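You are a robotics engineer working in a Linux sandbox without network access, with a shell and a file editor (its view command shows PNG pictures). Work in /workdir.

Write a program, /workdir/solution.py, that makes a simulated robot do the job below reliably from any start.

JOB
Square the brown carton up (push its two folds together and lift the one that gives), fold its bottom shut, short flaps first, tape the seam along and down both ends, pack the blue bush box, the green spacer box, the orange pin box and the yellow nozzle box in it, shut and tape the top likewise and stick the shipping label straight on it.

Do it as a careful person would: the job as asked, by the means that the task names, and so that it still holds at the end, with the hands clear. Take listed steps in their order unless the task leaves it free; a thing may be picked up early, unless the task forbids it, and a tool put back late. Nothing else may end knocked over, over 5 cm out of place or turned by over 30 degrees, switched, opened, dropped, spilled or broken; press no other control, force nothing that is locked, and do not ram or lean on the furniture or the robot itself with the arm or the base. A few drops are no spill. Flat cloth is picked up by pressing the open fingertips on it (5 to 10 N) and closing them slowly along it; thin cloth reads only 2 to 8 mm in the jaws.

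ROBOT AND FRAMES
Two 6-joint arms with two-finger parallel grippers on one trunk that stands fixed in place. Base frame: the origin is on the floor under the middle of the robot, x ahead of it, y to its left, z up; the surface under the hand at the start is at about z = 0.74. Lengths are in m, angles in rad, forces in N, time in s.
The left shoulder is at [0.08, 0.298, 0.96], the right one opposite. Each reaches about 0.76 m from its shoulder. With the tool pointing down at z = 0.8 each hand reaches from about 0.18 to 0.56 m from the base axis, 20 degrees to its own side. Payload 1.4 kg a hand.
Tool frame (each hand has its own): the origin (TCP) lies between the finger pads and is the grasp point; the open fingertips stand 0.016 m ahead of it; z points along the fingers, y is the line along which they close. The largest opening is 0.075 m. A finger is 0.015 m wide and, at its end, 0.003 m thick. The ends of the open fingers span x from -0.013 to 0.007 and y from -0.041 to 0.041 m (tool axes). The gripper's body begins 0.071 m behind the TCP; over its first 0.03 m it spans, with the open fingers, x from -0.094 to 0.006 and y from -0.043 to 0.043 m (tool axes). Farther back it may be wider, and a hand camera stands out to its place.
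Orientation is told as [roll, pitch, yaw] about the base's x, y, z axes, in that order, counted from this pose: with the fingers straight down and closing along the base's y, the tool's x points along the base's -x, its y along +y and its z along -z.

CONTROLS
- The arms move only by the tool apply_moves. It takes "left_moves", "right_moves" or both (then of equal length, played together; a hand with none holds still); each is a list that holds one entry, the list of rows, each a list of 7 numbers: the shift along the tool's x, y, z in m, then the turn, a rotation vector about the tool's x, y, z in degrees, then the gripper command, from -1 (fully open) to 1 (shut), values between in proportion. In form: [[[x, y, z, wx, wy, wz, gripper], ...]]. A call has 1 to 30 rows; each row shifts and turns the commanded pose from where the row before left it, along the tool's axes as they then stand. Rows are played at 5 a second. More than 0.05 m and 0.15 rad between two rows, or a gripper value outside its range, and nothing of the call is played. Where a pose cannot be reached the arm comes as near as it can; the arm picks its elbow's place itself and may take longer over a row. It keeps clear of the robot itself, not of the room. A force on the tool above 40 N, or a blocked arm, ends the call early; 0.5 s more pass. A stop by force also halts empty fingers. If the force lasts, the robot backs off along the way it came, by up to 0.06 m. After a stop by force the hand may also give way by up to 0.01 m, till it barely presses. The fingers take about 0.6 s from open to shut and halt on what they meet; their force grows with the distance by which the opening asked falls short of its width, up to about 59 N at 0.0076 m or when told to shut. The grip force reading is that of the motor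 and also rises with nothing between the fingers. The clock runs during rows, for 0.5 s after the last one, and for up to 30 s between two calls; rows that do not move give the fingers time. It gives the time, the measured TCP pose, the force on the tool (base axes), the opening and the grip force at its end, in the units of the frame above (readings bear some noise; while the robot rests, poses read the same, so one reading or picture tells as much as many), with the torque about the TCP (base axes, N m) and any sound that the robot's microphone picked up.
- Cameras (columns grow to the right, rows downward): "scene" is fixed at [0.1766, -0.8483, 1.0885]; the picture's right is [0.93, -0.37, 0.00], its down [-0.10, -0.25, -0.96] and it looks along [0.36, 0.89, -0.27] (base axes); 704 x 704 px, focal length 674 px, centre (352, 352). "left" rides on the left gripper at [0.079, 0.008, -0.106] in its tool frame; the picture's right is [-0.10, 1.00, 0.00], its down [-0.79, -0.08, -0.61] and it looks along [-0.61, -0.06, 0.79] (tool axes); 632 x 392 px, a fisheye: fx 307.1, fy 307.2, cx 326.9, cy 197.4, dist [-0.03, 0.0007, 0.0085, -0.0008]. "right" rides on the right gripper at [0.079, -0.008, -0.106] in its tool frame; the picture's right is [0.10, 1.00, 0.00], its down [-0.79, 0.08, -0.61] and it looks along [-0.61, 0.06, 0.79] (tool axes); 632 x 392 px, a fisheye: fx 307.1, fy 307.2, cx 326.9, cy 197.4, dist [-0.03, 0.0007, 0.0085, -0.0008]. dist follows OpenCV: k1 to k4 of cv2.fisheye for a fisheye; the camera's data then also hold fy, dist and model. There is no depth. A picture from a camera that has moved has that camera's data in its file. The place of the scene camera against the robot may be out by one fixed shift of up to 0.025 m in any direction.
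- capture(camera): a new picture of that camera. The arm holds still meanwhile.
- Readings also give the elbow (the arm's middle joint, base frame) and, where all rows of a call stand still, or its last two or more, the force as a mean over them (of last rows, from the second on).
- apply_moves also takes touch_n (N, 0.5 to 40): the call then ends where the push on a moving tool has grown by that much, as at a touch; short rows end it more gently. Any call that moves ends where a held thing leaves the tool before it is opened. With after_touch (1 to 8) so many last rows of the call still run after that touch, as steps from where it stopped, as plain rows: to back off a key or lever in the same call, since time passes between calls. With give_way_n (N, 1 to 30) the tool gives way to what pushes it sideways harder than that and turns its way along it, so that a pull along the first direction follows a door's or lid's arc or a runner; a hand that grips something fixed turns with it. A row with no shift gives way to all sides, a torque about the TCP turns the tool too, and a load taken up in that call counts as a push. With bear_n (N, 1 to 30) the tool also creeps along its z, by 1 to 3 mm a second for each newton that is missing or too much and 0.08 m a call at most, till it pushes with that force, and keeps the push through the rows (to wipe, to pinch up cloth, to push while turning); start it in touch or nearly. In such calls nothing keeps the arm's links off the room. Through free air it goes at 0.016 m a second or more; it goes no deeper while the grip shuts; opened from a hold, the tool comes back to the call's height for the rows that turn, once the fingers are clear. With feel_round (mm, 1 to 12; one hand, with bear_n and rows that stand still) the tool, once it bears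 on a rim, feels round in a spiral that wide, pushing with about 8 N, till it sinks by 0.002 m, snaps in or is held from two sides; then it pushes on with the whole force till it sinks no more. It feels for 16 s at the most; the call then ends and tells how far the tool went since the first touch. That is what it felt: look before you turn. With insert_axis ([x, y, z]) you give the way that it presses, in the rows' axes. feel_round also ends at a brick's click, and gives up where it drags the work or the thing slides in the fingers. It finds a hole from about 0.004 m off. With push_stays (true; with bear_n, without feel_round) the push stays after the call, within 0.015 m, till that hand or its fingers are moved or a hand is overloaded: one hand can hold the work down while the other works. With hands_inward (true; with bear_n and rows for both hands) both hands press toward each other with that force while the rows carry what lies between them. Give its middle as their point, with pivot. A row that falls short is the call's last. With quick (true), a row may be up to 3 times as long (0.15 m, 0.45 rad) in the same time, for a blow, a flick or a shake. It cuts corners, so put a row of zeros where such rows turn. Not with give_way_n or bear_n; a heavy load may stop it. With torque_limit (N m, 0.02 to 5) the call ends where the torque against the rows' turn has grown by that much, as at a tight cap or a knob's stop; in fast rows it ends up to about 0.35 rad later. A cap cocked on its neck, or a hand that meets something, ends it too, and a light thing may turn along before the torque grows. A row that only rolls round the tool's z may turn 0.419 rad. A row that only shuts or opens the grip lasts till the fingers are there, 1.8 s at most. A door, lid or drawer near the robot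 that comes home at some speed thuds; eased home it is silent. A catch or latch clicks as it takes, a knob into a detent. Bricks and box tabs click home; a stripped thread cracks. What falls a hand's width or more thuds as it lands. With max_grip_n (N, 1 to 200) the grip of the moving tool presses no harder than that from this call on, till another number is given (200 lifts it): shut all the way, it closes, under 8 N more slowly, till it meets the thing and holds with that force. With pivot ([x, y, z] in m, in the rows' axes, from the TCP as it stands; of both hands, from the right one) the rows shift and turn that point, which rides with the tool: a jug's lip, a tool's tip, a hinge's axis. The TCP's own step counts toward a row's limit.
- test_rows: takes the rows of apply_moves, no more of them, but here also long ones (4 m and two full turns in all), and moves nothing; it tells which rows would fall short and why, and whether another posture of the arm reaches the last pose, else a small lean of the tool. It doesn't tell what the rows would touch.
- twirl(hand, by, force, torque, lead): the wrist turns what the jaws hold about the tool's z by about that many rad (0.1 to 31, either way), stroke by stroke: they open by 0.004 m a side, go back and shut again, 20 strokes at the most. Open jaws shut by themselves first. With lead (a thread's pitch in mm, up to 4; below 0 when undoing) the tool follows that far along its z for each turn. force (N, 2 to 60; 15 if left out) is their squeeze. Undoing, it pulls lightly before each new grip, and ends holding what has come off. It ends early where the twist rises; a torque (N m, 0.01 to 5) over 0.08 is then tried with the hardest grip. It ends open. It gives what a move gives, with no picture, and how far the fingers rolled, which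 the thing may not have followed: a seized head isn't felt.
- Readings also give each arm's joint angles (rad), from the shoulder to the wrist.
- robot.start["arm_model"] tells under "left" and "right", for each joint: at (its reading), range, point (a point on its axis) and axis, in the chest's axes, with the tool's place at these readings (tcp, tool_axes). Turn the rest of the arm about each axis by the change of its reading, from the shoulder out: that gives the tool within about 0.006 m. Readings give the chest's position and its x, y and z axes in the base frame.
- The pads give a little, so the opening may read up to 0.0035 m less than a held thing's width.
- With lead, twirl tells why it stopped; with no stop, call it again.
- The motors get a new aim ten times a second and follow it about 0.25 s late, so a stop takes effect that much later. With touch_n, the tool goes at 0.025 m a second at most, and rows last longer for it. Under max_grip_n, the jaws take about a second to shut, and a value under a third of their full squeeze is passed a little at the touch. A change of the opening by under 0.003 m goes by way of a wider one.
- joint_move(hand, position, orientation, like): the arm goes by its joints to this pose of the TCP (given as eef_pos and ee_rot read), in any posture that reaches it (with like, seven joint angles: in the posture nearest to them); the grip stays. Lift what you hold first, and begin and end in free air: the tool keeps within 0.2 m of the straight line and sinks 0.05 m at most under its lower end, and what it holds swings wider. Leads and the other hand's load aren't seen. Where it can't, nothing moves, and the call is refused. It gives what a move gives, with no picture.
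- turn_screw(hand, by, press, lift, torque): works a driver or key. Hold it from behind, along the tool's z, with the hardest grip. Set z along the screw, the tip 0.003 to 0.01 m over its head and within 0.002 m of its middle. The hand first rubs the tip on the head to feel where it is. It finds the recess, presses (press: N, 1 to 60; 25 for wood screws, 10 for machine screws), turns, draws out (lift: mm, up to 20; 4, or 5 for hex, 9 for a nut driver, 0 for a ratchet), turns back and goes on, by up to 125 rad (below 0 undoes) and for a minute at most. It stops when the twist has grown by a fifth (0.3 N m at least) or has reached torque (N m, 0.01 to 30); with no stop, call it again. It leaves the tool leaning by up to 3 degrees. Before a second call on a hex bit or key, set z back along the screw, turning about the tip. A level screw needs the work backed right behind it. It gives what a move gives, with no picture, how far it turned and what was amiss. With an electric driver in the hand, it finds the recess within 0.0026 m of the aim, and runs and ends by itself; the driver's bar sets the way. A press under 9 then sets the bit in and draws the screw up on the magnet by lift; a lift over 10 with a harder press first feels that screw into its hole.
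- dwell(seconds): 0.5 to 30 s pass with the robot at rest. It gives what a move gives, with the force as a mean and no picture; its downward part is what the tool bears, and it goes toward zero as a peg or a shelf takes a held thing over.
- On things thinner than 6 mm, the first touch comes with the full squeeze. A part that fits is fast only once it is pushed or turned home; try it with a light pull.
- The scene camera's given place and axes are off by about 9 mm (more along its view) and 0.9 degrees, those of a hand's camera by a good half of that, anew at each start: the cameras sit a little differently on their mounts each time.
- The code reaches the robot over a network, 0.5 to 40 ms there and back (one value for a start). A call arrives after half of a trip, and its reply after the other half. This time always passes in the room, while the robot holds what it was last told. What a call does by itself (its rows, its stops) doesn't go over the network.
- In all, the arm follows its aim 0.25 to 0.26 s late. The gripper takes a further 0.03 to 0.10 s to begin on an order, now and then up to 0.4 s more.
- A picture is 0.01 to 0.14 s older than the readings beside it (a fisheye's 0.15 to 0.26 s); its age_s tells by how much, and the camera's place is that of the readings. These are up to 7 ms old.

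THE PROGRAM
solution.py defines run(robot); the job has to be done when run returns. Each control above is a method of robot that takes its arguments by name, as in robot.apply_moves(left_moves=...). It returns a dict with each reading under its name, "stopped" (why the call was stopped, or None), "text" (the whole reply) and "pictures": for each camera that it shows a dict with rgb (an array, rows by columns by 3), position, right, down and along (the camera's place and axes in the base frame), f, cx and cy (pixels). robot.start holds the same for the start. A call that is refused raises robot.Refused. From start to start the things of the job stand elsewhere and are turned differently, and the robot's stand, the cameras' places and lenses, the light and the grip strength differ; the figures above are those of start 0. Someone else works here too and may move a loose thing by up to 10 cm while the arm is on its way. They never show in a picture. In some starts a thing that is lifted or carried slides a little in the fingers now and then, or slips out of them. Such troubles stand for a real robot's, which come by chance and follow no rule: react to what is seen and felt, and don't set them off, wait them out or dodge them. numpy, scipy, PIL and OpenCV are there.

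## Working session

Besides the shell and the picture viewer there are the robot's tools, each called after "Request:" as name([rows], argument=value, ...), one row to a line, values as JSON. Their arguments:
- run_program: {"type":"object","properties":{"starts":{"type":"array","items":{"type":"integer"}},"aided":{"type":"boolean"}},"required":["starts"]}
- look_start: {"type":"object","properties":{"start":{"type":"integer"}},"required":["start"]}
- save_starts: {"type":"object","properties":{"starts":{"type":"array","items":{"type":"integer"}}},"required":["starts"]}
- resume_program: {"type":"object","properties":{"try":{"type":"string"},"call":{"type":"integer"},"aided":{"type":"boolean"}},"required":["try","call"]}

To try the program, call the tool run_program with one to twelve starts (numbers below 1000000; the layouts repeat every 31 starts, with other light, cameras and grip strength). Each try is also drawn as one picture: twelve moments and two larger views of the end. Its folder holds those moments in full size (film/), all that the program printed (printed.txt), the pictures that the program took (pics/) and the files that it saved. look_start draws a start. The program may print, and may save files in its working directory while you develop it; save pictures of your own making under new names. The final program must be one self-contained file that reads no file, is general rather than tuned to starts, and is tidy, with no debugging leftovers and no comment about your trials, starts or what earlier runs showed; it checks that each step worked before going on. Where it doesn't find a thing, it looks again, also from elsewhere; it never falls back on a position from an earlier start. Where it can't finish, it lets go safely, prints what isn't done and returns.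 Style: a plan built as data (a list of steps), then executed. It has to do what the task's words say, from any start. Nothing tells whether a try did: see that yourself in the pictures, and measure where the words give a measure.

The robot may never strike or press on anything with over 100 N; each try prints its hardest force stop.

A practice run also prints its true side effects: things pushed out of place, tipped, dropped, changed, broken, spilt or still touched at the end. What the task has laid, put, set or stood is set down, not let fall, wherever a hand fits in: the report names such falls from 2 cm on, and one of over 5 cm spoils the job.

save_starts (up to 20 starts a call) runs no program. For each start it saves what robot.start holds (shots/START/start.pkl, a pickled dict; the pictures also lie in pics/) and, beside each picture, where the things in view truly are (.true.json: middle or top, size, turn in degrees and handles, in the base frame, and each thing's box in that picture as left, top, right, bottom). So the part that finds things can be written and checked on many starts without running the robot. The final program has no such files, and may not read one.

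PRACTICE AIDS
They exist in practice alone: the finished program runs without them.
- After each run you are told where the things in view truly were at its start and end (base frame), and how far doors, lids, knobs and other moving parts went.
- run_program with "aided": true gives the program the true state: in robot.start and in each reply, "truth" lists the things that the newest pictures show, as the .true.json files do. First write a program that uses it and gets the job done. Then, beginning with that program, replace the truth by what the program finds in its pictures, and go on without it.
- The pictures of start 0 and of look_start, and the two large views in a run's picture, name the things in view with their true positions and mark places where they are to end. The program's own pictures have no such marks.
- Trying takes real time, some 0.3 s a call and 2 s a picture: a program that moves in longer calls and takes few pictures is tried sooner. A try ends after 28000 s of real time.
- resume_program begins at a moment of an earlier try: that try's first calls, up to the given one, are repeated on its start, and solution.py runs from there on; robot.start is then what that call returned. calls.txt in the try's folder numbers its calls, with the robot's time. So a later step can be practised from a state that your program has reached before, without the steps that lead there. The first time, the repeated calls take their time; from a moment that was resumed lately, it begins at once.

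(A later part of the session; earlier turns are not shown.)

```bash
cd /workdir && cat src/g_*.py src/i_*.py
```

```text
# Place, yaw, lean and roll of the left and the right hand for each pair of survey pictures.
SURVEY = (((0.27, 0.26, 1.0, 0, 0, 0), (0.27, -0.14, 1.0, 0, 0, 0)),
          ((0.29, 0.07, 1.0, -10, 0, 0), (0.32, -0.51, 1.0, 0, 5, 0)),
          ((0.42, 0.2, 0.98, -75, 0, 0), (0.42, -0.32, 0.98, 75, 0, 0)),
          ((0.5, 0.1, 0.96, -25, 20, 0), (0.5, -0.2, 0.96, 15, 20, 0)),
          ((0.36, 0.0, 0.94, 60, 10, 0), (0.38, -0.3, 0.94, -70, 10, 0)),
          ((0.4, 0.12, 0.95, -10, 10, -35), (0.4, -0.28, 0.95, 0, 10, 35)))


def resting(hand):
    return Pose((0.27, 0.33 * SIDE[hand], 1.02), hanging(-15 * SIDE[hand], 15))


def steepest(profile, first):
    """Where a profile, sampled from `first` on, rises most."""
    return first + CELL * (np.argmax(np.convolve(profile, np.repeat((1, -1), 8), "valid")) + 7.5)


class Job:
    """The robot with what it knows; moves it through free air and finds things."""

    def __init__(self, robot):
        self.arms = Arms(robot)
        self.sight = Sight(self.arms)
        self.bench = Bench()
        self.loads = dict.fromkeys(HANDS)

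    def balls(self, hand, pose):
        balls = arm_balls(hand, pose, round(max(self.arms.gap[hand], self.arms.width(hand)), 3))
        return balls if self.loads[hand] is None else np.vstack([balls, carried(pose, self.loads[hand])])

    def route(self, hand, goal):
        """The poses by way of which the hand gets to the goal with most room."""
        obstacles, other = self.bench.obstacles(), HANDS[hand == "left"]
        other_arm = self.balls(other, self.arms.aim(other))

        def room(q):
            pose = arm_pose(hand, q)
            balls = self.balls(hand, pose)
            own = min(body_gap(hand, pose, part) for part in (gripper_balls(0.0), self.loads[hand]) if part is not None)
            return np.array([thing.clearance(balls) for thing in obstacles] + [ball_gap(balls, other_arm) - 0.01, own])

        def lifted(pose, up, back):
            return reachable_angles(hand, pose.moved(up * EZ - back * turn(EZ, bearing(hand, pose.p)) @ EX))

        ways = ((0, 0), (0.06, 0), (0.13, 0.02), (0.05, 0.09), (0.22, 0.05), (0.16, 0.14), (0.32, 0.1))
        stops = [lifted(pose, *way) for pose in (self.arms.aim(hand), goal) for way in ways]
        first, last = 0, len(ways)
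        at_ends = [room(stops[first]), room(stops[last])]

        @lru_cache(maxsize=None)
        def lack(a, b):
            worst = 0.0
            for q in np.linspace(stops[a], stops[b], 2 + int(np.abs(stops[a] - stops[b]).max() / 0.07)):
                wanted = [np.minimum(rooms - 0.002 + 0.05 * np.abs(q - stops[end]).max(), 0.025)
                          for rooms, end in zip(at_ends, (first, last))]
                worst = max(worst, np.max(np.minimum(*wanted) - room(q)))
            return worst

        best = None
        for a, b in sorted(product(range(last), range(last, 2 * last)), key=sum):
            short = max(lack(first, a), lack(a, b), lack(b, last))
            if best is None or short < best[0] - 0.001:
                best = (short, a, b)
            if short < 0.001:
                break
        return [arm_pose(hand, stops[i]) for i in best[1:] if i not in (first, last)] + [goal]

    def travel(self, hand, goal, gap=None):
        """Move through free air; after a knock, rise and try again. Ends early where a load slips out."""
        arms = self.arms
        for _ in range(3):
            legs = [{hand: pose} for pose in self.route(hand, goal)]
            if gap is not None:
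                legs[-1][hand + "_gap"] = gap
            if not arms.swing(*legs) or arms.lag(hand, goal) < 0.015 or self.has_lost(hand):
                return
            arms.go(hand, arms.aim(hand).moved(vec(-0.01, 0.02 * SIDE[hand], 0.05)), speed=0.1)
        raise Failed(f"the {hand} arm is held up on its way")

    def has_lost(self, hand):
        return self.loads[hand] is not None and self.arms.width(hand) < 0.012

    def go_and_see(self, hand, target, distance, elsewhere=False):
        """Bring the hand to where its camera has a good view of the target."""
        now, other = self.arms.aim(hand).p, HANDS[hand == "left"]
        obstacles, other_arm = self.bench.obstacles(), self.balls(other, self.arms.aim(other))
        choices = []
        for radius, aside, z in product((0.2, 0.28, 0.36, 0.44), (0, 20, -20, 40, -40, 60, -60), (-0.04, 0.03, 0.1)):
            place = shoulder(hand) + turn(EZ, bearing(hand, target) + aside) @ vec(radius, 0, z)
            pose, poor = watching(hand, target, place)
            poor += 3 * abs(np.linalg.norm(pose @ CAMERA - target) - distance) + 2 * max(0, 0.05 - SIDE[hand] * place[1])
            choices.append((poor - z + elsewhere * (np.linalg.norm(place - now) < 0.11), pose))
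        for _, pose in sorted(choices, key=lambda choice: choice[0]):
            balls = self.balls(hand, pose)
            if min(thing.clearance(balls) for thing in obstacles) > 0.03 and ball_gap(balls, other_arm) > 0.05:
                return self.travel(hand, pose)
        return None

    def pattern(self, name, floor=TABLE):
        """What to search for: layers, the shape to fit, the yaws to try and the least score."""
        if name in BOXES:
            form = (name, self.bench.sizes[name], self.bench.label_up[name], floor)
            return box_layers(*form), partial(box_shape, *form), range(0, 180, 12), 0.25
        return {"flat": (flat_layers(), flat_shape, range(-60, 61, 5), 0.4),
                "gun": (gun_layers(), gun_shape, range(-180, 180, 6), 0.25),
                "feeder": (feeder_layers(), feeder_shape, range(-90, 91, 8), 0.2)}[name]

    def spot(self, name, views, near=None, within=0.13):
        """The thing's shape as the views show it, or None."""
        layers, shape_at, yaws, least = self.pattern(name, TABLE if near is None else near.p[2])
        region = WORKTOP
        if near is not None:
            shape = shape_at((*near.p[:2], near.yaw))
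            self.sight.fit(views, [shape], (20, 10, 5, 3))
            if shape.agreement > 0.7:
                return shape
            region = grown(np.repeat(near.p[:2], 2), within + 1.42 * max(np.abs(layer[3]).max() for layer in layers))
            region = (max(region[0], self.bench.edge - 0.01), *region[1:])
        values, score = search([v for v in views if v.name in HANDS], layers, region, yaws)
        shape = shape_at(values)
        self.sight.fit(views, [shape])
        return shape if score > least and shape.agreement > 0.35 else None

    def find(self, name, hand, near):
        """Where the thing is: looks from where the hand stands, then from further back."""
        views = []
        for distance in (None, 0.28, 0.34, 0.4):
            if distance:
                self.go_and_see(hand, near.p, distance, elsewhere=True)
            views += self.sight.look(hand)
            shape = self.spot(name, views[-1:], near) or (distance and self.spot(name, views))
            if shape:
                return placed(*shape.values, near.p[2])
        raise Failed(f"the {name} {'box ' * (name in BOXES)}is not to be seen")


def survey(job):
    """Look the table over, learn how the cameras and joints are off, and find everything."""
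    arms, sight, bench = job.arms, job.sight, job.bench
    views = []
    for pair in SURVEY:
        poses = {h: Pose(p[:3], turn(EX, p[5]) @ hanging(*p[3:5])) for h, p in zip(HANDS, pair)}
        arms.swing({**poses, "left_gap": OPENING, "right_gap": OPENING})
        views += sight.look(*HANDS)
    arms.swing({h: resting(h) for h in HANDS})
    scene, fingers = sight.look("scene"), [finger_shape(h) for h in HANDS]
    sight.fit(views, fingers, (30, 15, 6, 3), learn=True)
    values, _ = search(views, flat_layers(), WORKTOP, range(-60, 61, 5))
    sight.fit(views + scene, fingers + [flat_shape(values)], (30, 15, 8, 4), learn=True)
    for view in views + scene:
        sight.hide_arms(view)
    shapes = {name: job.spot(name, views) for name in ("flat", "gun", "feeder", *BOXES)}
    for hand, y in (("left", 0.3), ("left", 0.05), ("right", -0.55), ("right", -0.25)):
        if not all(shapes.values()):
            arms.swing({hand: watching(hand, vec(0.6, y, TABLE), vec(0.4, y, 1.02))[0]})
            views += sight.look(hand)
            arms.swing({hand: resting(hand)})
            shapes = {name: shape or job.spot(name, views[-1:]) or job.spot(name, views) for name, shape in shapes.items()}
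    if not all(shapes.values()):
        raise Failed("not found: " + ", ".join(name for name in shapes if not shapes[name]))
    sight.fit(views + scene, fingers + list(shapes.values()), (8, 4, 3), learn=True)
    bench.flat, bench.feeder = shapes["flat"].place, shapes["feeder"].place
    bench.gun = bench.gun_home = shapes["gun"].place
    bench.boxes = {name: shapes[name].place for name in BOXES}
    bench.carton = flat_block(bench.flat)
    bench.bin = placed(*search(views, bin_layers(), WORKTOP, range(-20, 21, 10))[0])
    bench.edge = steepest(evidence(views, "white", level_grid((0.15, 0.45, -0.6, 0.3), TABLE)).mean(0), 0.15)
    strip = level_grid((bench.edge + 0.01, bench.edge + 0.15, 0.25, 0.65), TABLE)
    bench.end = steepest(-evidence(views, "white", strip).mean(1), 0.25)
    bench.choose_places()


LYING = np.column_stack([EY, -EZ, -EX])
OPEN, SHUT = (0, 0, 0, 0), (90, 90, 90, 90)


def best_of(hand, choices, track, obstacles=(), gap=0.0, enough=0.03):
    """The first choice whose track leaves the hand enough margin, else the one that leaves most."""
    def room(choice):
        return min(enough, *(margin(hand, pose, gap, obstacles) for pose in track(choice)))

    return max(choices, key=room)


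def look_round(job, target, step_back, free=HANDS):
    """Pictures from all cameras, after the free hands have stepped back so many times."""
    for h in free * (step_back > 0):
        job.go_and_see(h, target, 0.36, elsewhere=step_back > 1)
    return job.sight.look(*HANDS, "scene")


def find_flat(job):
    bench = job.bench
    for step_back in range(3):
        shape = job.spot("flat", look_round(job, bench.flat.p, step_back), None if step_back else bench.flat)
        if shape and shape.agreement > 0.6 and np.all(shape.doubt < (0.003, 0.003, 1)):
            bench.flat, bench.carton = shape.place, flat_block(shape.place)
            return
    raise Failed("the flat carton is not to be seen")


def fit_carton(job, views, guess, *form, **spreads):
    """The carton's shape in the views; tries further guesses where the first one does not fit."""
    guesses = [(0, 0, 0)] + [(r * cos(a), r * sin(a), 0) for r in (0.045, 0.09) for a in range(0, 360, 60)]
    best = None
    for change in guesses[:1] + [(0, 0, 20), (0, 0, -20)] + guesses[1:]:
        shape = carton_shape(vec(*guess.p[:2], guess.yaw) + change, *form, **spreads)
        job.sight.fit(views, [shape], (40, 20, 10, 5, 3))
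        if best is None or shape.agreement > best.agreement:
            best = shape
        if best.agreement > 0.7:
            break
    return best if best.agreement > 0.5 else None


def locate_carton(job, guess, form, step_back=0, free=HANDS, views=None, **spreads):
    """The shape of the carton, taken to be in the given form; None where nothing like it is seen."""
    for step_back in range(step_back, 3):
        if step_back or not views:
            views = look_round(job, vec(*guess.p[:2], TABLE + form[1] + 0.02), step_back, free)
        shape = fit_carton(job, views, guess, *form, **spreads)
        if shape and np.all(shape.doubt[:3] < (0.003, 0.003, 1.5)):
            corners = shape.place.inv() @ shape.build(shape.values)
            job.bench.carton = Block(shape.place, np.c_[corners.min(0) - 0.003, corners.max(0) + 0.003].ravel())
            return shape
    return None


def find_carton(job, upper=OPEN, flap_spread=5.0, **looking):
    """Find the standing carton; returns the angles of its upper flaps."""
    bench = job.bench
    lower, height = (SHUT, HALF_SHUT) if bench.bottom_down else (OPEN, HALF_TUBE)
    shape = locate_carton(job, bench.standing, (np.eye(3), height, upper, lower), flap_spread=flap_spread, **looking)
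    if not shape:
        raise Failed("the carton does not stand as it should")
    bench.standing, bench.shear = placed(*shape.values[:3], TABLE + height + HINGE), shape.values[3]
    return shape.values[4:8]


def find_lying(job, guess, step_back=0):
    """Find the opened carton on its side; False where it is not open."""
    shape = locate_carton(job, guess, (LYING, HALF_SHORT - 0.001, OPEN, OPEN), step_back, shear=8, shear_spread=20)
    if shape:
        job.bench.lying, job.bench.shear = shape.place, shape.values[3]
    return bool(shape)


def slide_flat(job):
    """With a fingertip of each hand on it, slide the flat carton to where both can reach its folds."""
    arms, bench = job.arms, job.bench
    goal = flat_of(bench.squaring)

    def on_flat(hand, place, lean, z=0.01):
        point = place @ vec(-0.02, 0.12 * SIDE[hand], z)
        return fingertip(point, place.R @ hanging(bearing(hand, goal.p) - goal.toward(bench.flat, 0.5).yaw, lean))

    for _ in range(5):
        start = bench.flat
        if np.all(np.less(start.apart(goal), (0.02, 0.09))):
            return
        leans = {h: best_of(h, range(10, 61, 10), lambda lean: [on_flat(h, p, lean, 0.05) for p in (start, goal)],
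                            bench.fixtures()) for h in HANDS}
        for h in HANDS:
            job.travel(h, on_flat(h, start, leans[h], 0.07), 0.0)
        find_flat(job)
        if start.apart(bench.flat)[0] < 0.02:
            way = [bench.flat.toward(goal, share) for share in np.linspace(0, 1, 6)]
            arms.play([{h: on_flat(h, way[0], leans[h]) for h in HANDS}]
                      + [{h: loaded(h, on_flat(h, place, leans[h], 0.007), -4 * EZ) for h in HANDS} for place in way[:1] + way]
                      + [{h: on_flat(h, goal, leans[h], z) for h in HANDS} for z in (0.01, 0.09)], speed=0.09)
            bench.flat = goal
            find_flat(job)
    raise Failed("the flat carton does not slide to its place")


def squeezing(tube, angle, force, off=-0.004, up=0.0, **pace):
    """The leg in which both hands push the folds together with the walls at `angle`."""
    along = tube.R @ turn(EX, -0.42 * angle) @ EY
    leg = {h: loaded(h, cradle(h, tube, angle, off, up), -SIDE[h] * force * along) for h in HANDS}
    return {**leg, **{h + "_gap": cradle_gap(h, angle) for h in HANDS}, **pace}


def pop_open(job, force):
    """Push the folds together and lift the one that gives; where it does not, lay the carton down again."""
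    arms = job.arms
    leg = partial(squeezing, tube_of(job.bench.flat))
    stopped = arms.play([leg(0, 0, 0.007, -0.004), leg(0, 0, up=-0.004, rows=3), leg(0, 6, up=-0.003, rows=2),
                         leg(4, 11, rows=2), leg(7, force, rows=3), leg(14, force - 1, rows=3), leg(22, force - 3, rows=3),
                         leg(32, force - 6, -0.002, rows=4), leg(43, 9, 0), leg(55, 6, 0)], speed=0.08)
    span = np.linalg.norm(arms.pose("left") @ TIP - arms.pose("right") @ (TIP - arms.width("right") / 2 * EY))
    if not stopped and span < 0.385 and sum(arms.lag(h, arms.aim(h)) for h in HANDS) > 0.014:
        return True
    arms.play([leg(32, 0, 0.004), leg(14, 0, 0), leg(0, 0, 0.004, 0.003), leg(0, 0, 0.01, 0.06)], speed=0.08)
    return False


def fold_past_square(job):
    """Fold the opened carton well past square, so that it springs back no further than that."""
    arms, tube = job.arms, tube_of(job.bench.flat)
    legs = [squeezing(tube, angle, force, 0.002) for angle, force in ((68, 4), (80, 3), (88, 2))]
    arms.play(legs + [{"left": cradle("left", tube, 90, off, up)} for off, up in ((0.006, 0.01), (0.012, 0.06), (0.05, 0.14))], speed=0.1)
    job.bench.carton = Block(tube, (-HALF_TUBE, HALF_TUBE, -HALF_LONG, HALF_LONG, 0, 2 * HALF_SHORT))
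    job.travel("left", resting("left"))
    over = [{"right": loaded("right", cradle("right", tube, angle), -3 * EZ)} for angle in (100, 112, 124, 132)]
    back = [{"right": cradle("right", tube, *way)} for way in ((120,), (105,), (90,), (78, 0.008, 0.01), (70, 0.02, 0.06))]
    arms.play(over + [{**over[-1], "rows": 20}] + back, speed=0.1)


def square_up(job):
    bench = job.bench
    for force in (18, 20, 23, 26):
        slide_flat(job)
        for h in HANDS:
            job.travel(h, cradle(h, tube_of(bench.flat), 0, 0.007, 0.05), CRADLE_GAP)
        planned = bench.flat
        find_flat(job)
        if planned.apart(bench.flat)[0] < 0.02 and pop_open(job, force):
            fold_past_square(job)
            if find_lying(job, tube_of(bench.flat), 1):
                bench.flat = None
                return
        find_flat(job)
    raise Failed("the carton does not open")


def tip_over(job, start, look, end, half, heights):
    """Clamp the carton between the hands at `start`, roll it a quarter turn away and set it down at `end`.

    `look` finds the start anew; `heights` tells how high the hands have to be as it turns, in equal steps."""
    arms, obstacles = job.arms, job.bench.obstacles("carton")
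    styles = list(product((70, 80, 60, 90, 50, 100), (60, 52, 68, 45)))

    def track(hand, style):
        ends = [clamp(hand, place, half + 0.03, style[0] - rolled, style[1]) for place, rolled in (way[0], way[-1])]
        return ends[:1] + [clamp(hand, place, half - 0.002, style[0] - rolled, style[1]) for place, rolled in way] + ends[1:]

    for _ in range(5):
        between = zip(np.linspace(0, 1, len(heights)), heights)
        way = [(placed(*start.toward(end, s).p[:2], start.toward(end, s).yaw, z), 90 * s) for s, z in between]
        way = [(start, 0), *way, (end, 90)]
        tracks = {h: track(h, best_of(h, styles, partial(track, h), obstacles, CLAMP_GAP, 0.015)) for h in HANDS}
        for h in HANDS:
            job.travel(h, tracks[h][0], CLAMP_GAP)
        start = look()
        if np.all(np.less(start.apart(way[0][0]), (0.012, 0.07))):
            break
    else:
        raise Failed("the carton does not keep still")
    held = [{h: loaded(h, tracks[h][i + 1], -6 * SIDE[h] * place.R[:, 1]) for h in HANDS} for i, (place, _) in enumerate(way)]
    free = [{h: tracks[h][i] for h in HANDS} for i in (1, -2, -1)]
    if arms.play(free[:1] + [{**held[0], "rows": 3}] + held[1:-1] + [{**held[-1], "speed": 0.04}] + free[1:],
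                 speed=0.1, spin=25):
        raise Failed("the carton was held up as it turned")


def stand_bottom_up(job):
    bench = job.bench

    def between_walls(look=True):
        if look and not find_lying(job, bench.lying):
            raise Failed("the opened carton is not to be seen")
        return bench.lying @ Pose((0, -0.02 * sin(bench.shear), HALF_SHORT + 0.02))

    end = placed(bench.work.p[0] + 0.03, (bench.lying.p[1] + bench.work.p[1]) / 2, -12, TABLE + HALF_TUBE)
    tip_over(job, between_walls(False), between_walls, end, HALF_LONG, (0.87, 0.9, 0.925, 0.93, 0.93, 0.92, 0.9))
    bench.stand(placed(*(end @ vec(-0.02, 0, 0))[:2], end.yaw - 90, TABLE + HALF_TUBE + HINGE))
    find_carton(job, step_back=1)


def turn_over(job):
    """Roll the carton onto its far end, and on from there onto its taped bottom."""
    bench, (x, y, _) = job.bench, job.bench.work.p
    on_end, toward_top = placed(x + 0.03, y, -22, TABLE + HALF_LONG), 0.025

    def upside_down():
        find_carton(job, SHUT)
        return bench.standing.moved(-HINGE * EZ)

    def on_its_end():
        shape = locate_carton(job, bench.carton.pose, (turn(EY, 90), HALF_LONG, SHUT, OPEN))
        if not shape:
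            raise Failed("the carton does not stand on its end")
        return shape.place @ Pose((-toward_top, 0, HALF_LONG))

    tip_over(job, bench.standing.moved(-HINGE * EZ), upside_down, on_end, HALF_SHORT,
             (0.89, 0.92, 0.935, 0.94, 0.93, 0.91, 0.88))
    bench.carton = Block(on_end, (-HALF_TUBE, HALF_SHUT, -HALF_SHORT, HALF_SHORT, -HALF_LONG, HALF_LONG))
    end = placed(x, y, -25, TABLE + HALF_SHUT + toward_top)
    tip_over(job, on_end @ Pose(-toward_top * EX), on_its_end, end, HALF_SHORT, (0.88, 0.9, 0.905, 0.9, 0.89, 0.865, 0.835))
    bench.bottom_down = True
    bench.stand(end.moved((HINGE - toward_top) * EZ))
    find_carton(job, step_back=1)
```

```bash
cd /workdir && cat src/d_*.py src/f_*.py src/j_*.py src/z_*.py
```

```text
BOXES = {"blue": (0.080, 0.050, 0.038), "green": (0.080, 0.045, 0.034),
         "orange": (0.075, 0.040, 0.030), "yellow": (0.070, 0.045, 0.036)}
LONG, SHORT, FLAP, BOARD = 0.24, 0.17, 0.086, 0.0035
HINGE = 0.047
HALF_LONG, HALF_SHORT = LONG / 2 + BOARD, SHORT / 2 + BOARD
HALF_TUBE, HALF_SHUT = HINGE + BOARD + FLAP, HINGE + 0.0055
HALF_FLAT = 0.207
LABEL = (-0.057, 0.057, -0.038, 0.038)
FEEDER = (-0.027, 0.083, -0.06, 0.06, 0.0, 0.075)
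BIN = (-0.118, 0.118, -0.075, 0.075, 0.0, 0.125)
HANDLE = (-0.059, 0.069, -0.009, 0.009, -0.018, 0.013)
HUB, ROLLER = vec(0.13, 0.025, 0.0), vec(0.235, -0.033, 0.0)
GUN_HEIGHT = 0.029
WORKTOP = (0.15, 0.88, -0.85, 0.6)
LOOSE = (0.05, 0.05, 30.0)


def grown(area, margin):
    return tuple(vec(*area[:4]) + margin * vec(-1, 1, -1, 1))


def quads(first, count):
    return [tuple(range(4 * i, 4 * i + 4)) for i in range(first, first + count)]


def finger_shape(hand):
    sections = ((0.016, -0.003, 0.007, 0.0031), (-0.003, -0.019, 0.0042, 0.0081), (-0.04, -0.0424, 0.013, 0.0126))
    corners = np.array([(x, side * (OPENING / 2 + y), z) for side in (-1, 1) for z, back, front, thick in sections
                        for x, y in ((back, 0), (front, 0), (front, thick))])
    faces = [(0, 1, 2), (9, 10, 11)] + [(i, i + 1, i + 4, i + 3) for i in (0, 1, 3, 4, 9, 10, 12, 13)]
    return Shape(lambda _: corners, [("dark", faces)], (), (), hand)


def flat_shape(values):
    """The flat carton about its middle: the folds run along x, the one that gives lies at -y."""
    profile = ((0.2045, 0.002), (0.2045, 0.005), (0.035, 0.0115), (-0.2065, 0.0115), (-0.2065, 0.008), (-0.035, 0.002))
    corners = np.array([(x, y, z) for x in (-0.1375, 0.1375) for y, z in profile])
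    faces = [tuple(range(6)), tuple(range(6, 12))] + [(i, i + 1, i + 7, i + 6) for i in range(4)]
    return Shape(lambda v: placed(*v) @ corners, [("card", faces)], values, LOOSE)


def flat_layers():
    area = (-HALF_TUBE, HALF_TUBE, -HALF_FLAT, HALF_FLAT)
    return [("card", 0.01, 1, area), ("card", 0.01, -0.5, grown(area, 0.04), area)]


def box_area(size):
    return -size[0] / 2, size[0] / 2, -size[1] / 2, size[1] / 2


def box_shape(name, size, label_up, floor, values):
    corners = np.vstack([block(*box_area(size), 0, size[2]), rectangle(*grown(box_area(size), -0.006), size[2])])
    parts = [(name, BLOCK_FACES)] + [("white", quads(2, 1))] * label_up
    return Shape(lambda v: placed(*v, floor) @ corners, parts, values, LOOSE)


def box_layers(name, size, label_up, floor):
    area, z = box_area(size), size[2] + floor - TABLE
    inner = grown(area, -0.007)
    if not label_up:
        return [(name, z, 1, area), (name, z - size[2] / 2, -1, grown(area, 0.035), grown(area, 0.015))]
    return [(name, z, 2, area, grown(area, -0.006)), (name, z, -1, inner), ("white", z, 0.5, inner),
            (name, z, -0.5, grown(area, 0.02), grown(area, 0.004))]


def prism(first, count):
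    """The faces of a prism whose two ends have `count` corners each, numbered from `first` on."""
    one, other = first + np.arange(2 * count).reshape(2, count)
    return [tuple(one), tuple(other)] + list(zip(one, np.roll(one, 1), np.roll(other, 1), other))


def gun_corners():
    section = [(side * y, side * z) for side in (1, -1) for y, z in ((0.008, -0.015), (0.011, -0.011), (0.011, 0.011), (0.008, 0.015))]
    rings = [HUB + turn(EZ, a) @ vec(radius, 0, z) for radius, z in ((0.038, 0.024), (0.055, 0.024), (0.055, -0.024))
             for a in range(0, 360, 15)]
    return np.array([(x, *point) for x in HANDLE[:2] for point in section] + rings)


GUN_PARTS = [("red", prism(0, 8) + [tuple(range(16, 40))]), ("tape", prism(40, 24))]


def gun_shape(values):
    corners = gun_corners()
    return Shape(lambda v: placed(*v, TABLE + GUN_HEIGHT) @ corners, GUN_PARTS[:1], values, LOOSE)


def gun_layers():
    hub = (HUB[0], HUB[0], HUB[1], HUB[1])
    return [("red", 0.045, 1, HANDLE[:4]), ("red", 0.055, 1, grown(hub, 0.028)),
            ("tape", 0.05, 0.5, grown(hub, 0.05), grown(hub, 0.036))]


def feeder_shape(values):
    """The feeder about the middle of its label, whose free end points along -x."""
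    corners = np.vstack([block(*FEEDER), rectangle(*LABEL, FEEDER[5])])
    return Shape(lambda v: placed(*v) @ corners, [("dark", BLOCK_FACES), ("white", quads(2, 1))], values, LOOSE)


def feeder_layers():
    top, on_top = FEEDER[5], (FEEDER[0], *LABEL[1:])
    return [("white", top, 1, LABEL), ("dark", top, 1.5, FEEDER[:4], on_top)]


def bin_layers():
    return [("blue", 0.02, 1, BIN[:4]), ("blue", 0.11, 1, BIN[:4]), ("blue", 0.07, -0.5, grown(BIN, 0.02), BIN[:4])]


def carton_corners(shear, upper, lower):
    """The erected carton about its middle: walls and flaps in the order -x, -y, +x, +y."""
    across = vec(np.sin(np.radians(shear)), np.cos(np.radians(shear)), 0)
    ring = [a * HALF_LONG * EX + b * HALF_SHORT * across for a, b in ((-1, 1), (-1, -1), (1, -1), (1, 1))]
    corners = []
    for i, (a, b) in enumerate(zip(ring, np.roll(ring, -1, 0))):
        along, rise = unit(b - a), (HINGE + BOARD * (i % 2)) * EZ
        inward = np.cross(EZ, along)
        corners += [a - rise, b - rise, b + rise, a + rise]
        a, b = a + BOARD * along, b - BOARD * along
        for end, angle in ((1, np.radians(upper[i])), (-1, np.radians(lower[i]))):
            flap = FLAP * (np.sin(angle) * inward + end * np.cos(angle) * EZ)
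            corners += [p + end * rise for p in (a, b, b + flap, a + flap)]
    return np.array(corners)


def carton_shape(values, resting, height, upper, lower, shear=0.0, shear_spread=5.0, flap_spread=5.0):
    """The carton turned by `resting` with its middle `height` over the table.

    Its numbers are x, y, yaw, the shear and the angles of the four upper and the four lower flaps."""
    def build(v):
        return (placed(*v[:3]) @ Pose(height * EZ, resting)) @ carton_corners(v[3], v[4:8], v[8:])

    spread = (*LOOSE, shear_spread, *np.broadcast_to(flap_spread, 4), 2, 2, 2, 2)
    return Shape(build, [("card", quads(0, 12))], (*values, shear, *upper, *lower), spread)


class Block:
    """A cuboid to keep clear of."""

    def __init__(self, pose, bounds):
        self.pose, self.bounds = pose, vec(*bounds)
        self.local = pose.inv()

    def clearance(self, balls):
        at = self.local @ balls[:, :3]
        beyond = np.maximum(self.bounds[::2] - at, at - self.bounds[1::2])
        return np.min(np.linalg.norm(np.maximum(beyond, 0), axis=1) + np.minimum(beyond.max(1), 0) - balls[:, 3])

    def rim(self):
        """Points round its sides, as balls without size."""
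        corners = rectangle(*self.bounds[:5])
        points = np.linspace(corners, np.roll(corners, 1, 0), 4, endpoint=False).reshape(-1, 3) + 0.005 * EZ
        return np.c_[self.pose @ points, np.zeros(len(points))]


def box_block(place, size):
    return Block(place, (*box_area(size), 0, size[2]))


def flat_block(place):
    return Block(place, (-HALF_TUBE, HALF_TUBE, -HALF_FLAT, HALF_FLAT, 0, 0.012))


def standing_block(place, spare=0.0, height=0.19):
    return Block(placed(*place.p[:2], place.yaw), (*grown(box_area((2 * HALF_LONG, 2 * HALF_SHORT)), spare), 0, height))


def tube_of(flat):
    return flat.moved(flat.R @ EY * (HALF_FLAT - LONG / 2 - 0.002))


def flat_of(tube):
    return tube.moved(tube.p - tube_of(tube).p)


class Bench:
    """What is known of the table and the things on it, and where there is room."""

    def __init__(self):
        self.edge = self.end = None
        self.bin = self.feeder = self.gun = self.gun_home = self.gun_taken = self.flat = None
        self.boxes, self.sizes, self.label_up = {}, dict(BOXES), dict.fromkeys(BOXES, True)
        self.carton = self.lying = self.standing = None
        self.bottom_down, self.shear = False, 0.0
        self.squaring = self.work = None

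    def stand(self, place, flaps=FLAP):
        """Note where the carton stands (the middle of its upper opening, x along it) and how high its flaps reach."""
        self.standing, self.carton = place, standing_block(place, 0.004, place.p[2] + flaps + 0.004 - TABLE)

    def named(self):
        found = {"table": Block(Pose(), (self.edge, 1.5, -1, 1, 0, TABLE - 0.003)),
                 "stand": Block(Pose(), (-0.3, 0.165, -0.445, 0.445, 0, 0.868)),
                 "board": Block(Pose((self.edge + 0.455, 0, TABLE), turn(EY, 25)), (0, 0.1, -0.6, 0.3, 0, 0.4)),
                 "bin": Block(self.bin, BIN), "feeder": Block(self.feeder, FEEDER),
                 "label": Block(self.feeder, (*LABEL, FEEDER[5] - 0.01, FEEDER[5])),
                 "rolls": Block(placed(*self.gun_home.p[:2], 0), (-0.06, 0.22, -0.3, -0.1, 0, 0.05)),
                 "gun": self.gun and Block(self.gun, (HUB[0] - 0.05, 0.19, -0.045, 0.08, 0, 0.058)),
                 "handle": self.gun and Block(self.gun, (HANDLE[0], 0.25, -0.04, 0.01, 0, 0.05)),
                 "carton": self.carton}
        found.update({name: box_block(place, self.sizes[name]) for name, place in self.boxes.items()})
        return found

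    def obstacles(self, *skip):
        return [thing for name, thing in self.named().items() if thing and name not in skip]

    def fixtures(self):
        return self.obstacles("table", "carton", *BOXES)

    def choose_places(self):
        """Pick where the carton is squared up, and where it is folded, taped and packed."""
        fixed, x = self.fixtures(), max(0.39, self.edge + 0.12)

        def squaring_room(tube):
            hands = [min(margin(h, cradle(h, tube, angle, 0.008), CRADLE_GAP, fixed) for angle in (0, 22, 45)) for h in HANDS]
            hands += [max(margin(h, clamp(h, tube.moved(0.11 * EZ), HALF_LONG + 0.03, 60, slant), CLAMP_GAP, fixed)
                          for slant in (40, 55)) for h in HANDS]
            rims = [chain((-HALF_TUBE, y, z, 0), (HALF_TUBE, y, z, 0), 8)
                    for y, z in ((-0.3, 0.01), (0.12, 0.01), (0.19, 0.07), (0.24, 0.12))]
            swept = carried(tube, np.vstack(rims))
            rooms = np.minimum(hands + [thing.clearance(swept) for thing in fixed], 0.025)
            return rooms.sum() + 3 * rooms.min() - 0.05 * np.hypot(*(tube.p[:2] - (x + 0.02, -0.17))) - 2e-4 * abs(tube.yaw)

        self.squaring = max((placed(x + ahead, y, yaw) for ahead in (-0.02, 0, 0.02) for yaw in (-14, -7, 0, 7)
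                             for y in np.arange(-0.24, 0, 0.02)), key=squaring_room)

        def work_room(place):
            rim = standing_block(place).rim() + (0, 0, 0.04, 0)
            near = min(thing.clearance(rim) for thing in fixed)
            stretch = np.linalg.norm((place.p - shoulder("left"))[:2])
            return min(near, 0.05) - max(stretch - 0.54, 0) - 0.2 * abs(place.p[1] + 0.12) - 0.1 * abs(place.p[0] - x)

        self.work = max((placed(x + ahead, y, -28) for ahead in (-0.01, 0) for y in np.arange(-0.16, -0.04, 0.01)),
                        key=work_room)

    def work_space(self):
        """The room that the carton will sweep."""
        swept = [standing_block(self.work, 0.03)]
        if self.flat:
            goal, stood = flat_of(self.squaring), self.squaring.turned(EZ, -90)
            swept += [flat_block(self.flat.toward(goal, share)) for share in (0.3, 0.6)]
            swept += [flat_block(goal.moved(0.045 * goal.R[:, 1]))]
            swept += [standing_block(stood.toward(self.work, share), 0.015) for share in (0, 0.3, 0.6, 0.8)]
        return swept

    def grasps(self, hand, name, place, ways, obstacles):
        """Yield the ways to take a box, best first: the pose, the gap and how the box then sits."""
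        width = self.sizes[name][1]
        for _, take, hold in box_grips(self.sizes[name], ways):
            pose = place @ take
            if joint_room(hand, pose) > 0.08:
                for gap in (min(OPENING, width + 0.026), width + 0.015):
                    if all(clearance(hand, backed_off(pose, d), gap, obstacles) > 0.003 for d in (0, 0.03, 0.07)):
                        yield pose, gap, hold
                        break

    def in_the_way(self, name, place, spare=0.0):
        rim = box_block(place, self.sizes[name]).rim()
        return min(zone.clearance(rim) for zone in self.work_space()) < spare

    def handy(self, name, place, ways=PACKING_WAYS):
        """Whether a box there can later be taken for packing."""
        return any(self.grasps("left", name, place, ways, self.obstacles("carton", name) + [standing_block(self.work, 0.01)]))

    def parking_places(self, name):
        """Yield free places for a box: roomy ones first, and of those the ones furthest out of the way."""
        others = self.obstacles("table", name)
        spots = product(np.arange(self.edge + 0.045, 0.62, 0.0125), np.arange(-0.05, self.end - 0.035, 0.0125))
        spots = sorted(spots, key=lambda s: np.hypot(s[0] - self.edge - 0.07, s[1] - self.end + 0.04))
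        for (least, most), (x, y), yaw in product(((0.022, 1), (0.011, 0.022)), spots, (0, -30, -60, 25)):
            place = placed(x, y, yaw)
            rim = box_block(place, self.sizes[name]).rim()
            if (least < min(thing.clearance(rim) for thing in others) <= most and not self.in_the_way(name, place, 0.01)
                    and self.handy(name, place, PACKING_WAYS[:1])):
                yield place

    def relay_places(self):
        """Places on the flat carton where the right hand can leave a box for the left."""
        return [placed(*(self.flat @ vec(x, y, 0))[:2], yaw, TABLE + 0.01)
                for y in (0.14, 0.11) for x in (-0.03, 0.02, 0.07) for yaw in (0, 15, 30)]

    def route_for(self, name, hand):
        """A grasp of the box and a place where that hand can set it down, or None."""
        obstacles = self.obstacles(name)
        places = list(islice(self.parking_places(name), 60))
        if hand == "right":
            places = self.relay_places() if places and self.flat and self.boxes[name].p[2] == TABLE else []
        for pose, gap, hold in self.grasps(hand, name, self.boxes[name], ANY_WAYS, obstacles):
            for place in places:
                if all(margin(hand, backed_off(place @ hold, d), self.sizes[name][1] + 0.014, obstacles) > 0.006
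                       for d in (0.004, 0.05)):
                    return (pose, gap, hold), place
        return None


def clearance(hand, pose, gap, obstacles):
    balls = arm_balls(hand, pose, round(gap, 3))
    return min([thing.clearance(balls) for thing in obstacles] + [body_gap(hand, pose, gripper_balls(0.0))])


def margin(hand, pose, gap, obstacles):
    """The lesser of the clearance and the room in the joints, a radian counting as 0.1 m."""
    return min(0.1 * joint_room(hand, pose), clearance(hand, pose, gap, obstacles))


HOLD = (-0.098, 82)
CREASING = ((-0.063, -0.018, 22), (-0.073, -0.035, 18), (-0.085, -0.048, 13), (-0.096, -0.053, 8))


def pinch(carton, along, lean, angle=0.0, side=1):
    """The fingers on the top edge of a long flap (side 1: the left one) that is folded in by `angle`."""
    pose = Pose((along, side * (HALF_SHORT - BOARD / 2), 0.076), hanging(0, lean))
    return carton @ pose.turned(EX, side * angle, (0, side * SHORT / 2, BOARD))


def flap_contact(angle, radius):
    """How far inward of its hinge and above it a fingertip lies on the outside of a flap."""
    return radius * sin(angle) - 0.0065 * cos(angle), radius * cos(angle) + 0.004 * sin(angle)


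def on_short_flap(carton, hand, angle, shear=0.0):
    """The left hand on the near short flap or the right on the far one, so that their pushes lessen the shear."""
    inward, z = flap_contact(angle, 0.059)
    axes = hanging(0, 30) if hand == "left" else turn(EY, np.interp(angle, (20, 70), (0, 6))) @ hanging(85, 31)
    y = -0.012 - SIDE[hand] * (0.0015 * shear + np.interp(angle, (12, 36), (0.007, 0.002)))
    return carton @ fingertip(vec(SIDE[hand] * (inward - LONG / 2), y, z), axes)


def on_right_flap(carton, angle):
    inward, z = flap_contact(angle, np.interp(angle, (45, 90), (0.064, 0.055)))
    return carton @ fingertip(vec(-0.02, inward - SHORT / 2, BOARD + z), turn(EX, 45) @ hanging(0, 10))


def straddle(carton, z=0.009, y=0.0):
    """The open left hand astride the near end of the seam."""
    return carton @ fingertip(vec(-0.09, y, z), hanging(0, np.interp(carton.p[2], (0.84, 0.92), (35, 55))))


def take_flap(job, along, lean, side=1):
    """Pinch a long flap with the left hand."""
    arms, bench = job.arms, job.bench
    for _ in range(4):
        planned = bench.standing
        job.travel("left", pinch(planned, along, lean, 0, side).moved(0.05 * EZ), 0.045)
        angle = find_carton(job)[2 + side]
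        if planned.apart(bench.standing)[0] < 0.02:
            pose = pinch(bench.standing, along, lean, angle, side)
            arms.play([{"left": pose.moved(0.04 * EZ)}, {"left": pose}, {"left_gap": 0.0, "rows": 4}], speed=0.1)
            if 0.001 < arms.width("left") < 0.007:
                return
            arms.play([{"left_gap": 0.045, "rows": 3}, {"left": pose.moved(0.05 * EZ)}])
    raise Failed("the carton's flap cannot be pinched")


def steer(job):
    """Lead the open carton by a flap to where it is worked on."""
    arms, bench = job.arms, job.bench
    for _ in range(5):
        start = bench.standing
        goal = placed(*bench.work.p[:2], bench.work.yaw, start.p[2])
        if np.all(np.less(start.apart(goal), (0.015, 0.09))):
            return

        def track(grip):
            return [pinch(bench.standing.toward(goal, share), *grip[:2], 0, grip[2]) for share in np.linspace(0, 1, 7)]

        grips = [(along, lean, side) for side in (1, -1) for along in (-0.04, -0.075) for lean in (25, 40, 55, 10)]
        grip = best_of("left", grips, lambda g: [pose.moved(0.02 * EZ) for pose in track(g)], bench.fixtures(), enough=0.015)
        job.travel("right", resting("right"))
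        take_flap(job, *grip)
        way = track(grip)
        arms.play([{"left": pose} for pose in way] + [{"left_gap": 0.045, "rows": 3}, {"left": way[-1].moved(0.05 * EZ)}],
                  speed=0.1, spin=30)
        bench.stand(goal)
        find_carton(job)
    raise Failed("the carton cannot be brought to its place")


def fold_short_flaps(job):
    """Fold both at once, so that the pushes balance; crease the near one so that it stays, and hold the far one."""
    arms, bench = job.arms, job.bench
    for _ in range(4):
        carton = bench.standing
        for h in HANDS:
            job.travel(h, on_short_flap(carton, h, -25).moved(0.05 * EZ), 0.0)
        find_carton(job)
        if carton.apart(bench.standing)[0] < 0.015:
            break
    carton = bench.standing
    legs = [{h: on_short_flap(carton, h, angle, bench.shear) for h in HANDS} for angle in (-25, *range(0, 100, 12))]
    if arms.follow(legs, speed=0.08):
        raise Failed("the short flaps do not fold")
    down = [{"left": carton @ fingertip(vec(along, 0.005, z), hanging(0, lean))} for along, z, lean in CREASING]
    arms.follow(down + [{**down[-1], "rows": 30}], 5.0, speed=0.08)
    arms.play(down[::-1] + [{"left": legs[-1]["left"].moved(carton.R @ vec(-0.015, 0.02, 0.11))}], speed=0.1)


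def fold_long_flaps(job):
    """Trap the short flaps under the left one and fold the right one, then the left; the left hand stays on both."""
    arms, bench = job.arms, job.bench
    arms.go("left", pinch(bench.standing, *HOLD).moved(0.045 * EZ), gap=0.045)
    find_carton(job, (90, 0, 90, 0))
    carton = bench.standing
    hold, push = partial(pinch, carton, *HOLD), partial(on_right_flap, carton)
    arms.play([{"left": hold().moved(0.04 * EZ)}, {"left": hold()}, {"left_gap": 0.0, "rows": 4}], speed=0.1)
    arms.follow([{"left": hold(angle)} for angle in (10, 20, 28, 28)], speed=0.1)
    out = arms.pose("right").moved(0.115 * EZ)
    arms.go("right", out, push(-30).moved(0.06 * EZ), push(-25), speed=0.12)
    arms.follow([{"left": hold(angle)} for angle in (38, 48, 56)], speed=0.1)
    arms.follow([{"left": hold(np.interp(angle, (20, 50), (56, 34))), "right": push(angle)}
                 for angle in (0, 10, 20, 30, 45, 60, 75, 90)], speed=0.08)
    arms.go("right", loaded("right", push(92), -10 * EZ))
    arms.play([{"left": hold(30)}, {"left_gap": 0.03, "rows": 2}, {"left": hold(30).ahead(-0.04).moved(0.01 * EZ)},
               {"left": straddle(carton, 0.125, 0.03)}, {"left_gap": OPENING, "rows": 2}], speed=0.1)
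    contacts = [flap_contact(angle, 0.05) for angle in (10, 30, 45, 58, 68, 76, 82, 85, 86)]
    arms.follow([{"left": straddle(carton, BOARD + z, 0.049 - inward)} for inward, z in contacts], speed=0.1)
    arms.bear("left", straddle(carton), -14 * EZ)
    arms.go("right", push(90), push(90).moved(carton.R @ vec(0, -0.04, 0.06)))
    bench.stand(carton, 0.015)
    find_carton(job, SHUT, step_back=1, free=("right",))


def fold_flaps(job):
    steer(job)
    fold_short_flaps(job)
    fold_long_flaps(job)


PLAN = [
    ("look the table over", survey),
    ("make room for the carton", make_room),
    ("square the carton up", square_up),
    ("stand it bottom up", stand_bottom_up),
    ("bring it to the working place", steer),
    ("fold the bottom shut", fold_flaps),
    ("tape the bottom", tape_seam),
    ("turn the carton over", turn_over),
    ("bring it to the working place again", steer),
    ("pack the blue bush box", pack, "blue"),
    ("pack the green spacer box", pack, "green"),
    ("pack the orange pin box", pack, "orange"),
    ("pack the yellow nozzle box", pack, "yellow"),
    ("fold the top shut", fold_flaps),
    ("tape the top", tape_seam),
    ("put the tape gun back", return_gun),
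    ("stick the label on", stick_label),
    ("take the hands clear", stand_clear),
]


def run(robot):
    job = Job(robot)
    for number, (_, step, *details) in enumerate(PLAN):
        try:
            step(job, *details)
        except (Failed, robot.Refused) as trouble:
            print(f"Stopped: {trouble}.")
            print("Not done: " + "; ".join(title for title, *_ in PLAN[number:]) + ".")
            with suppress(Failed, robot.Refused):
                stand_clear(job)
            return
    print("Done.")
```

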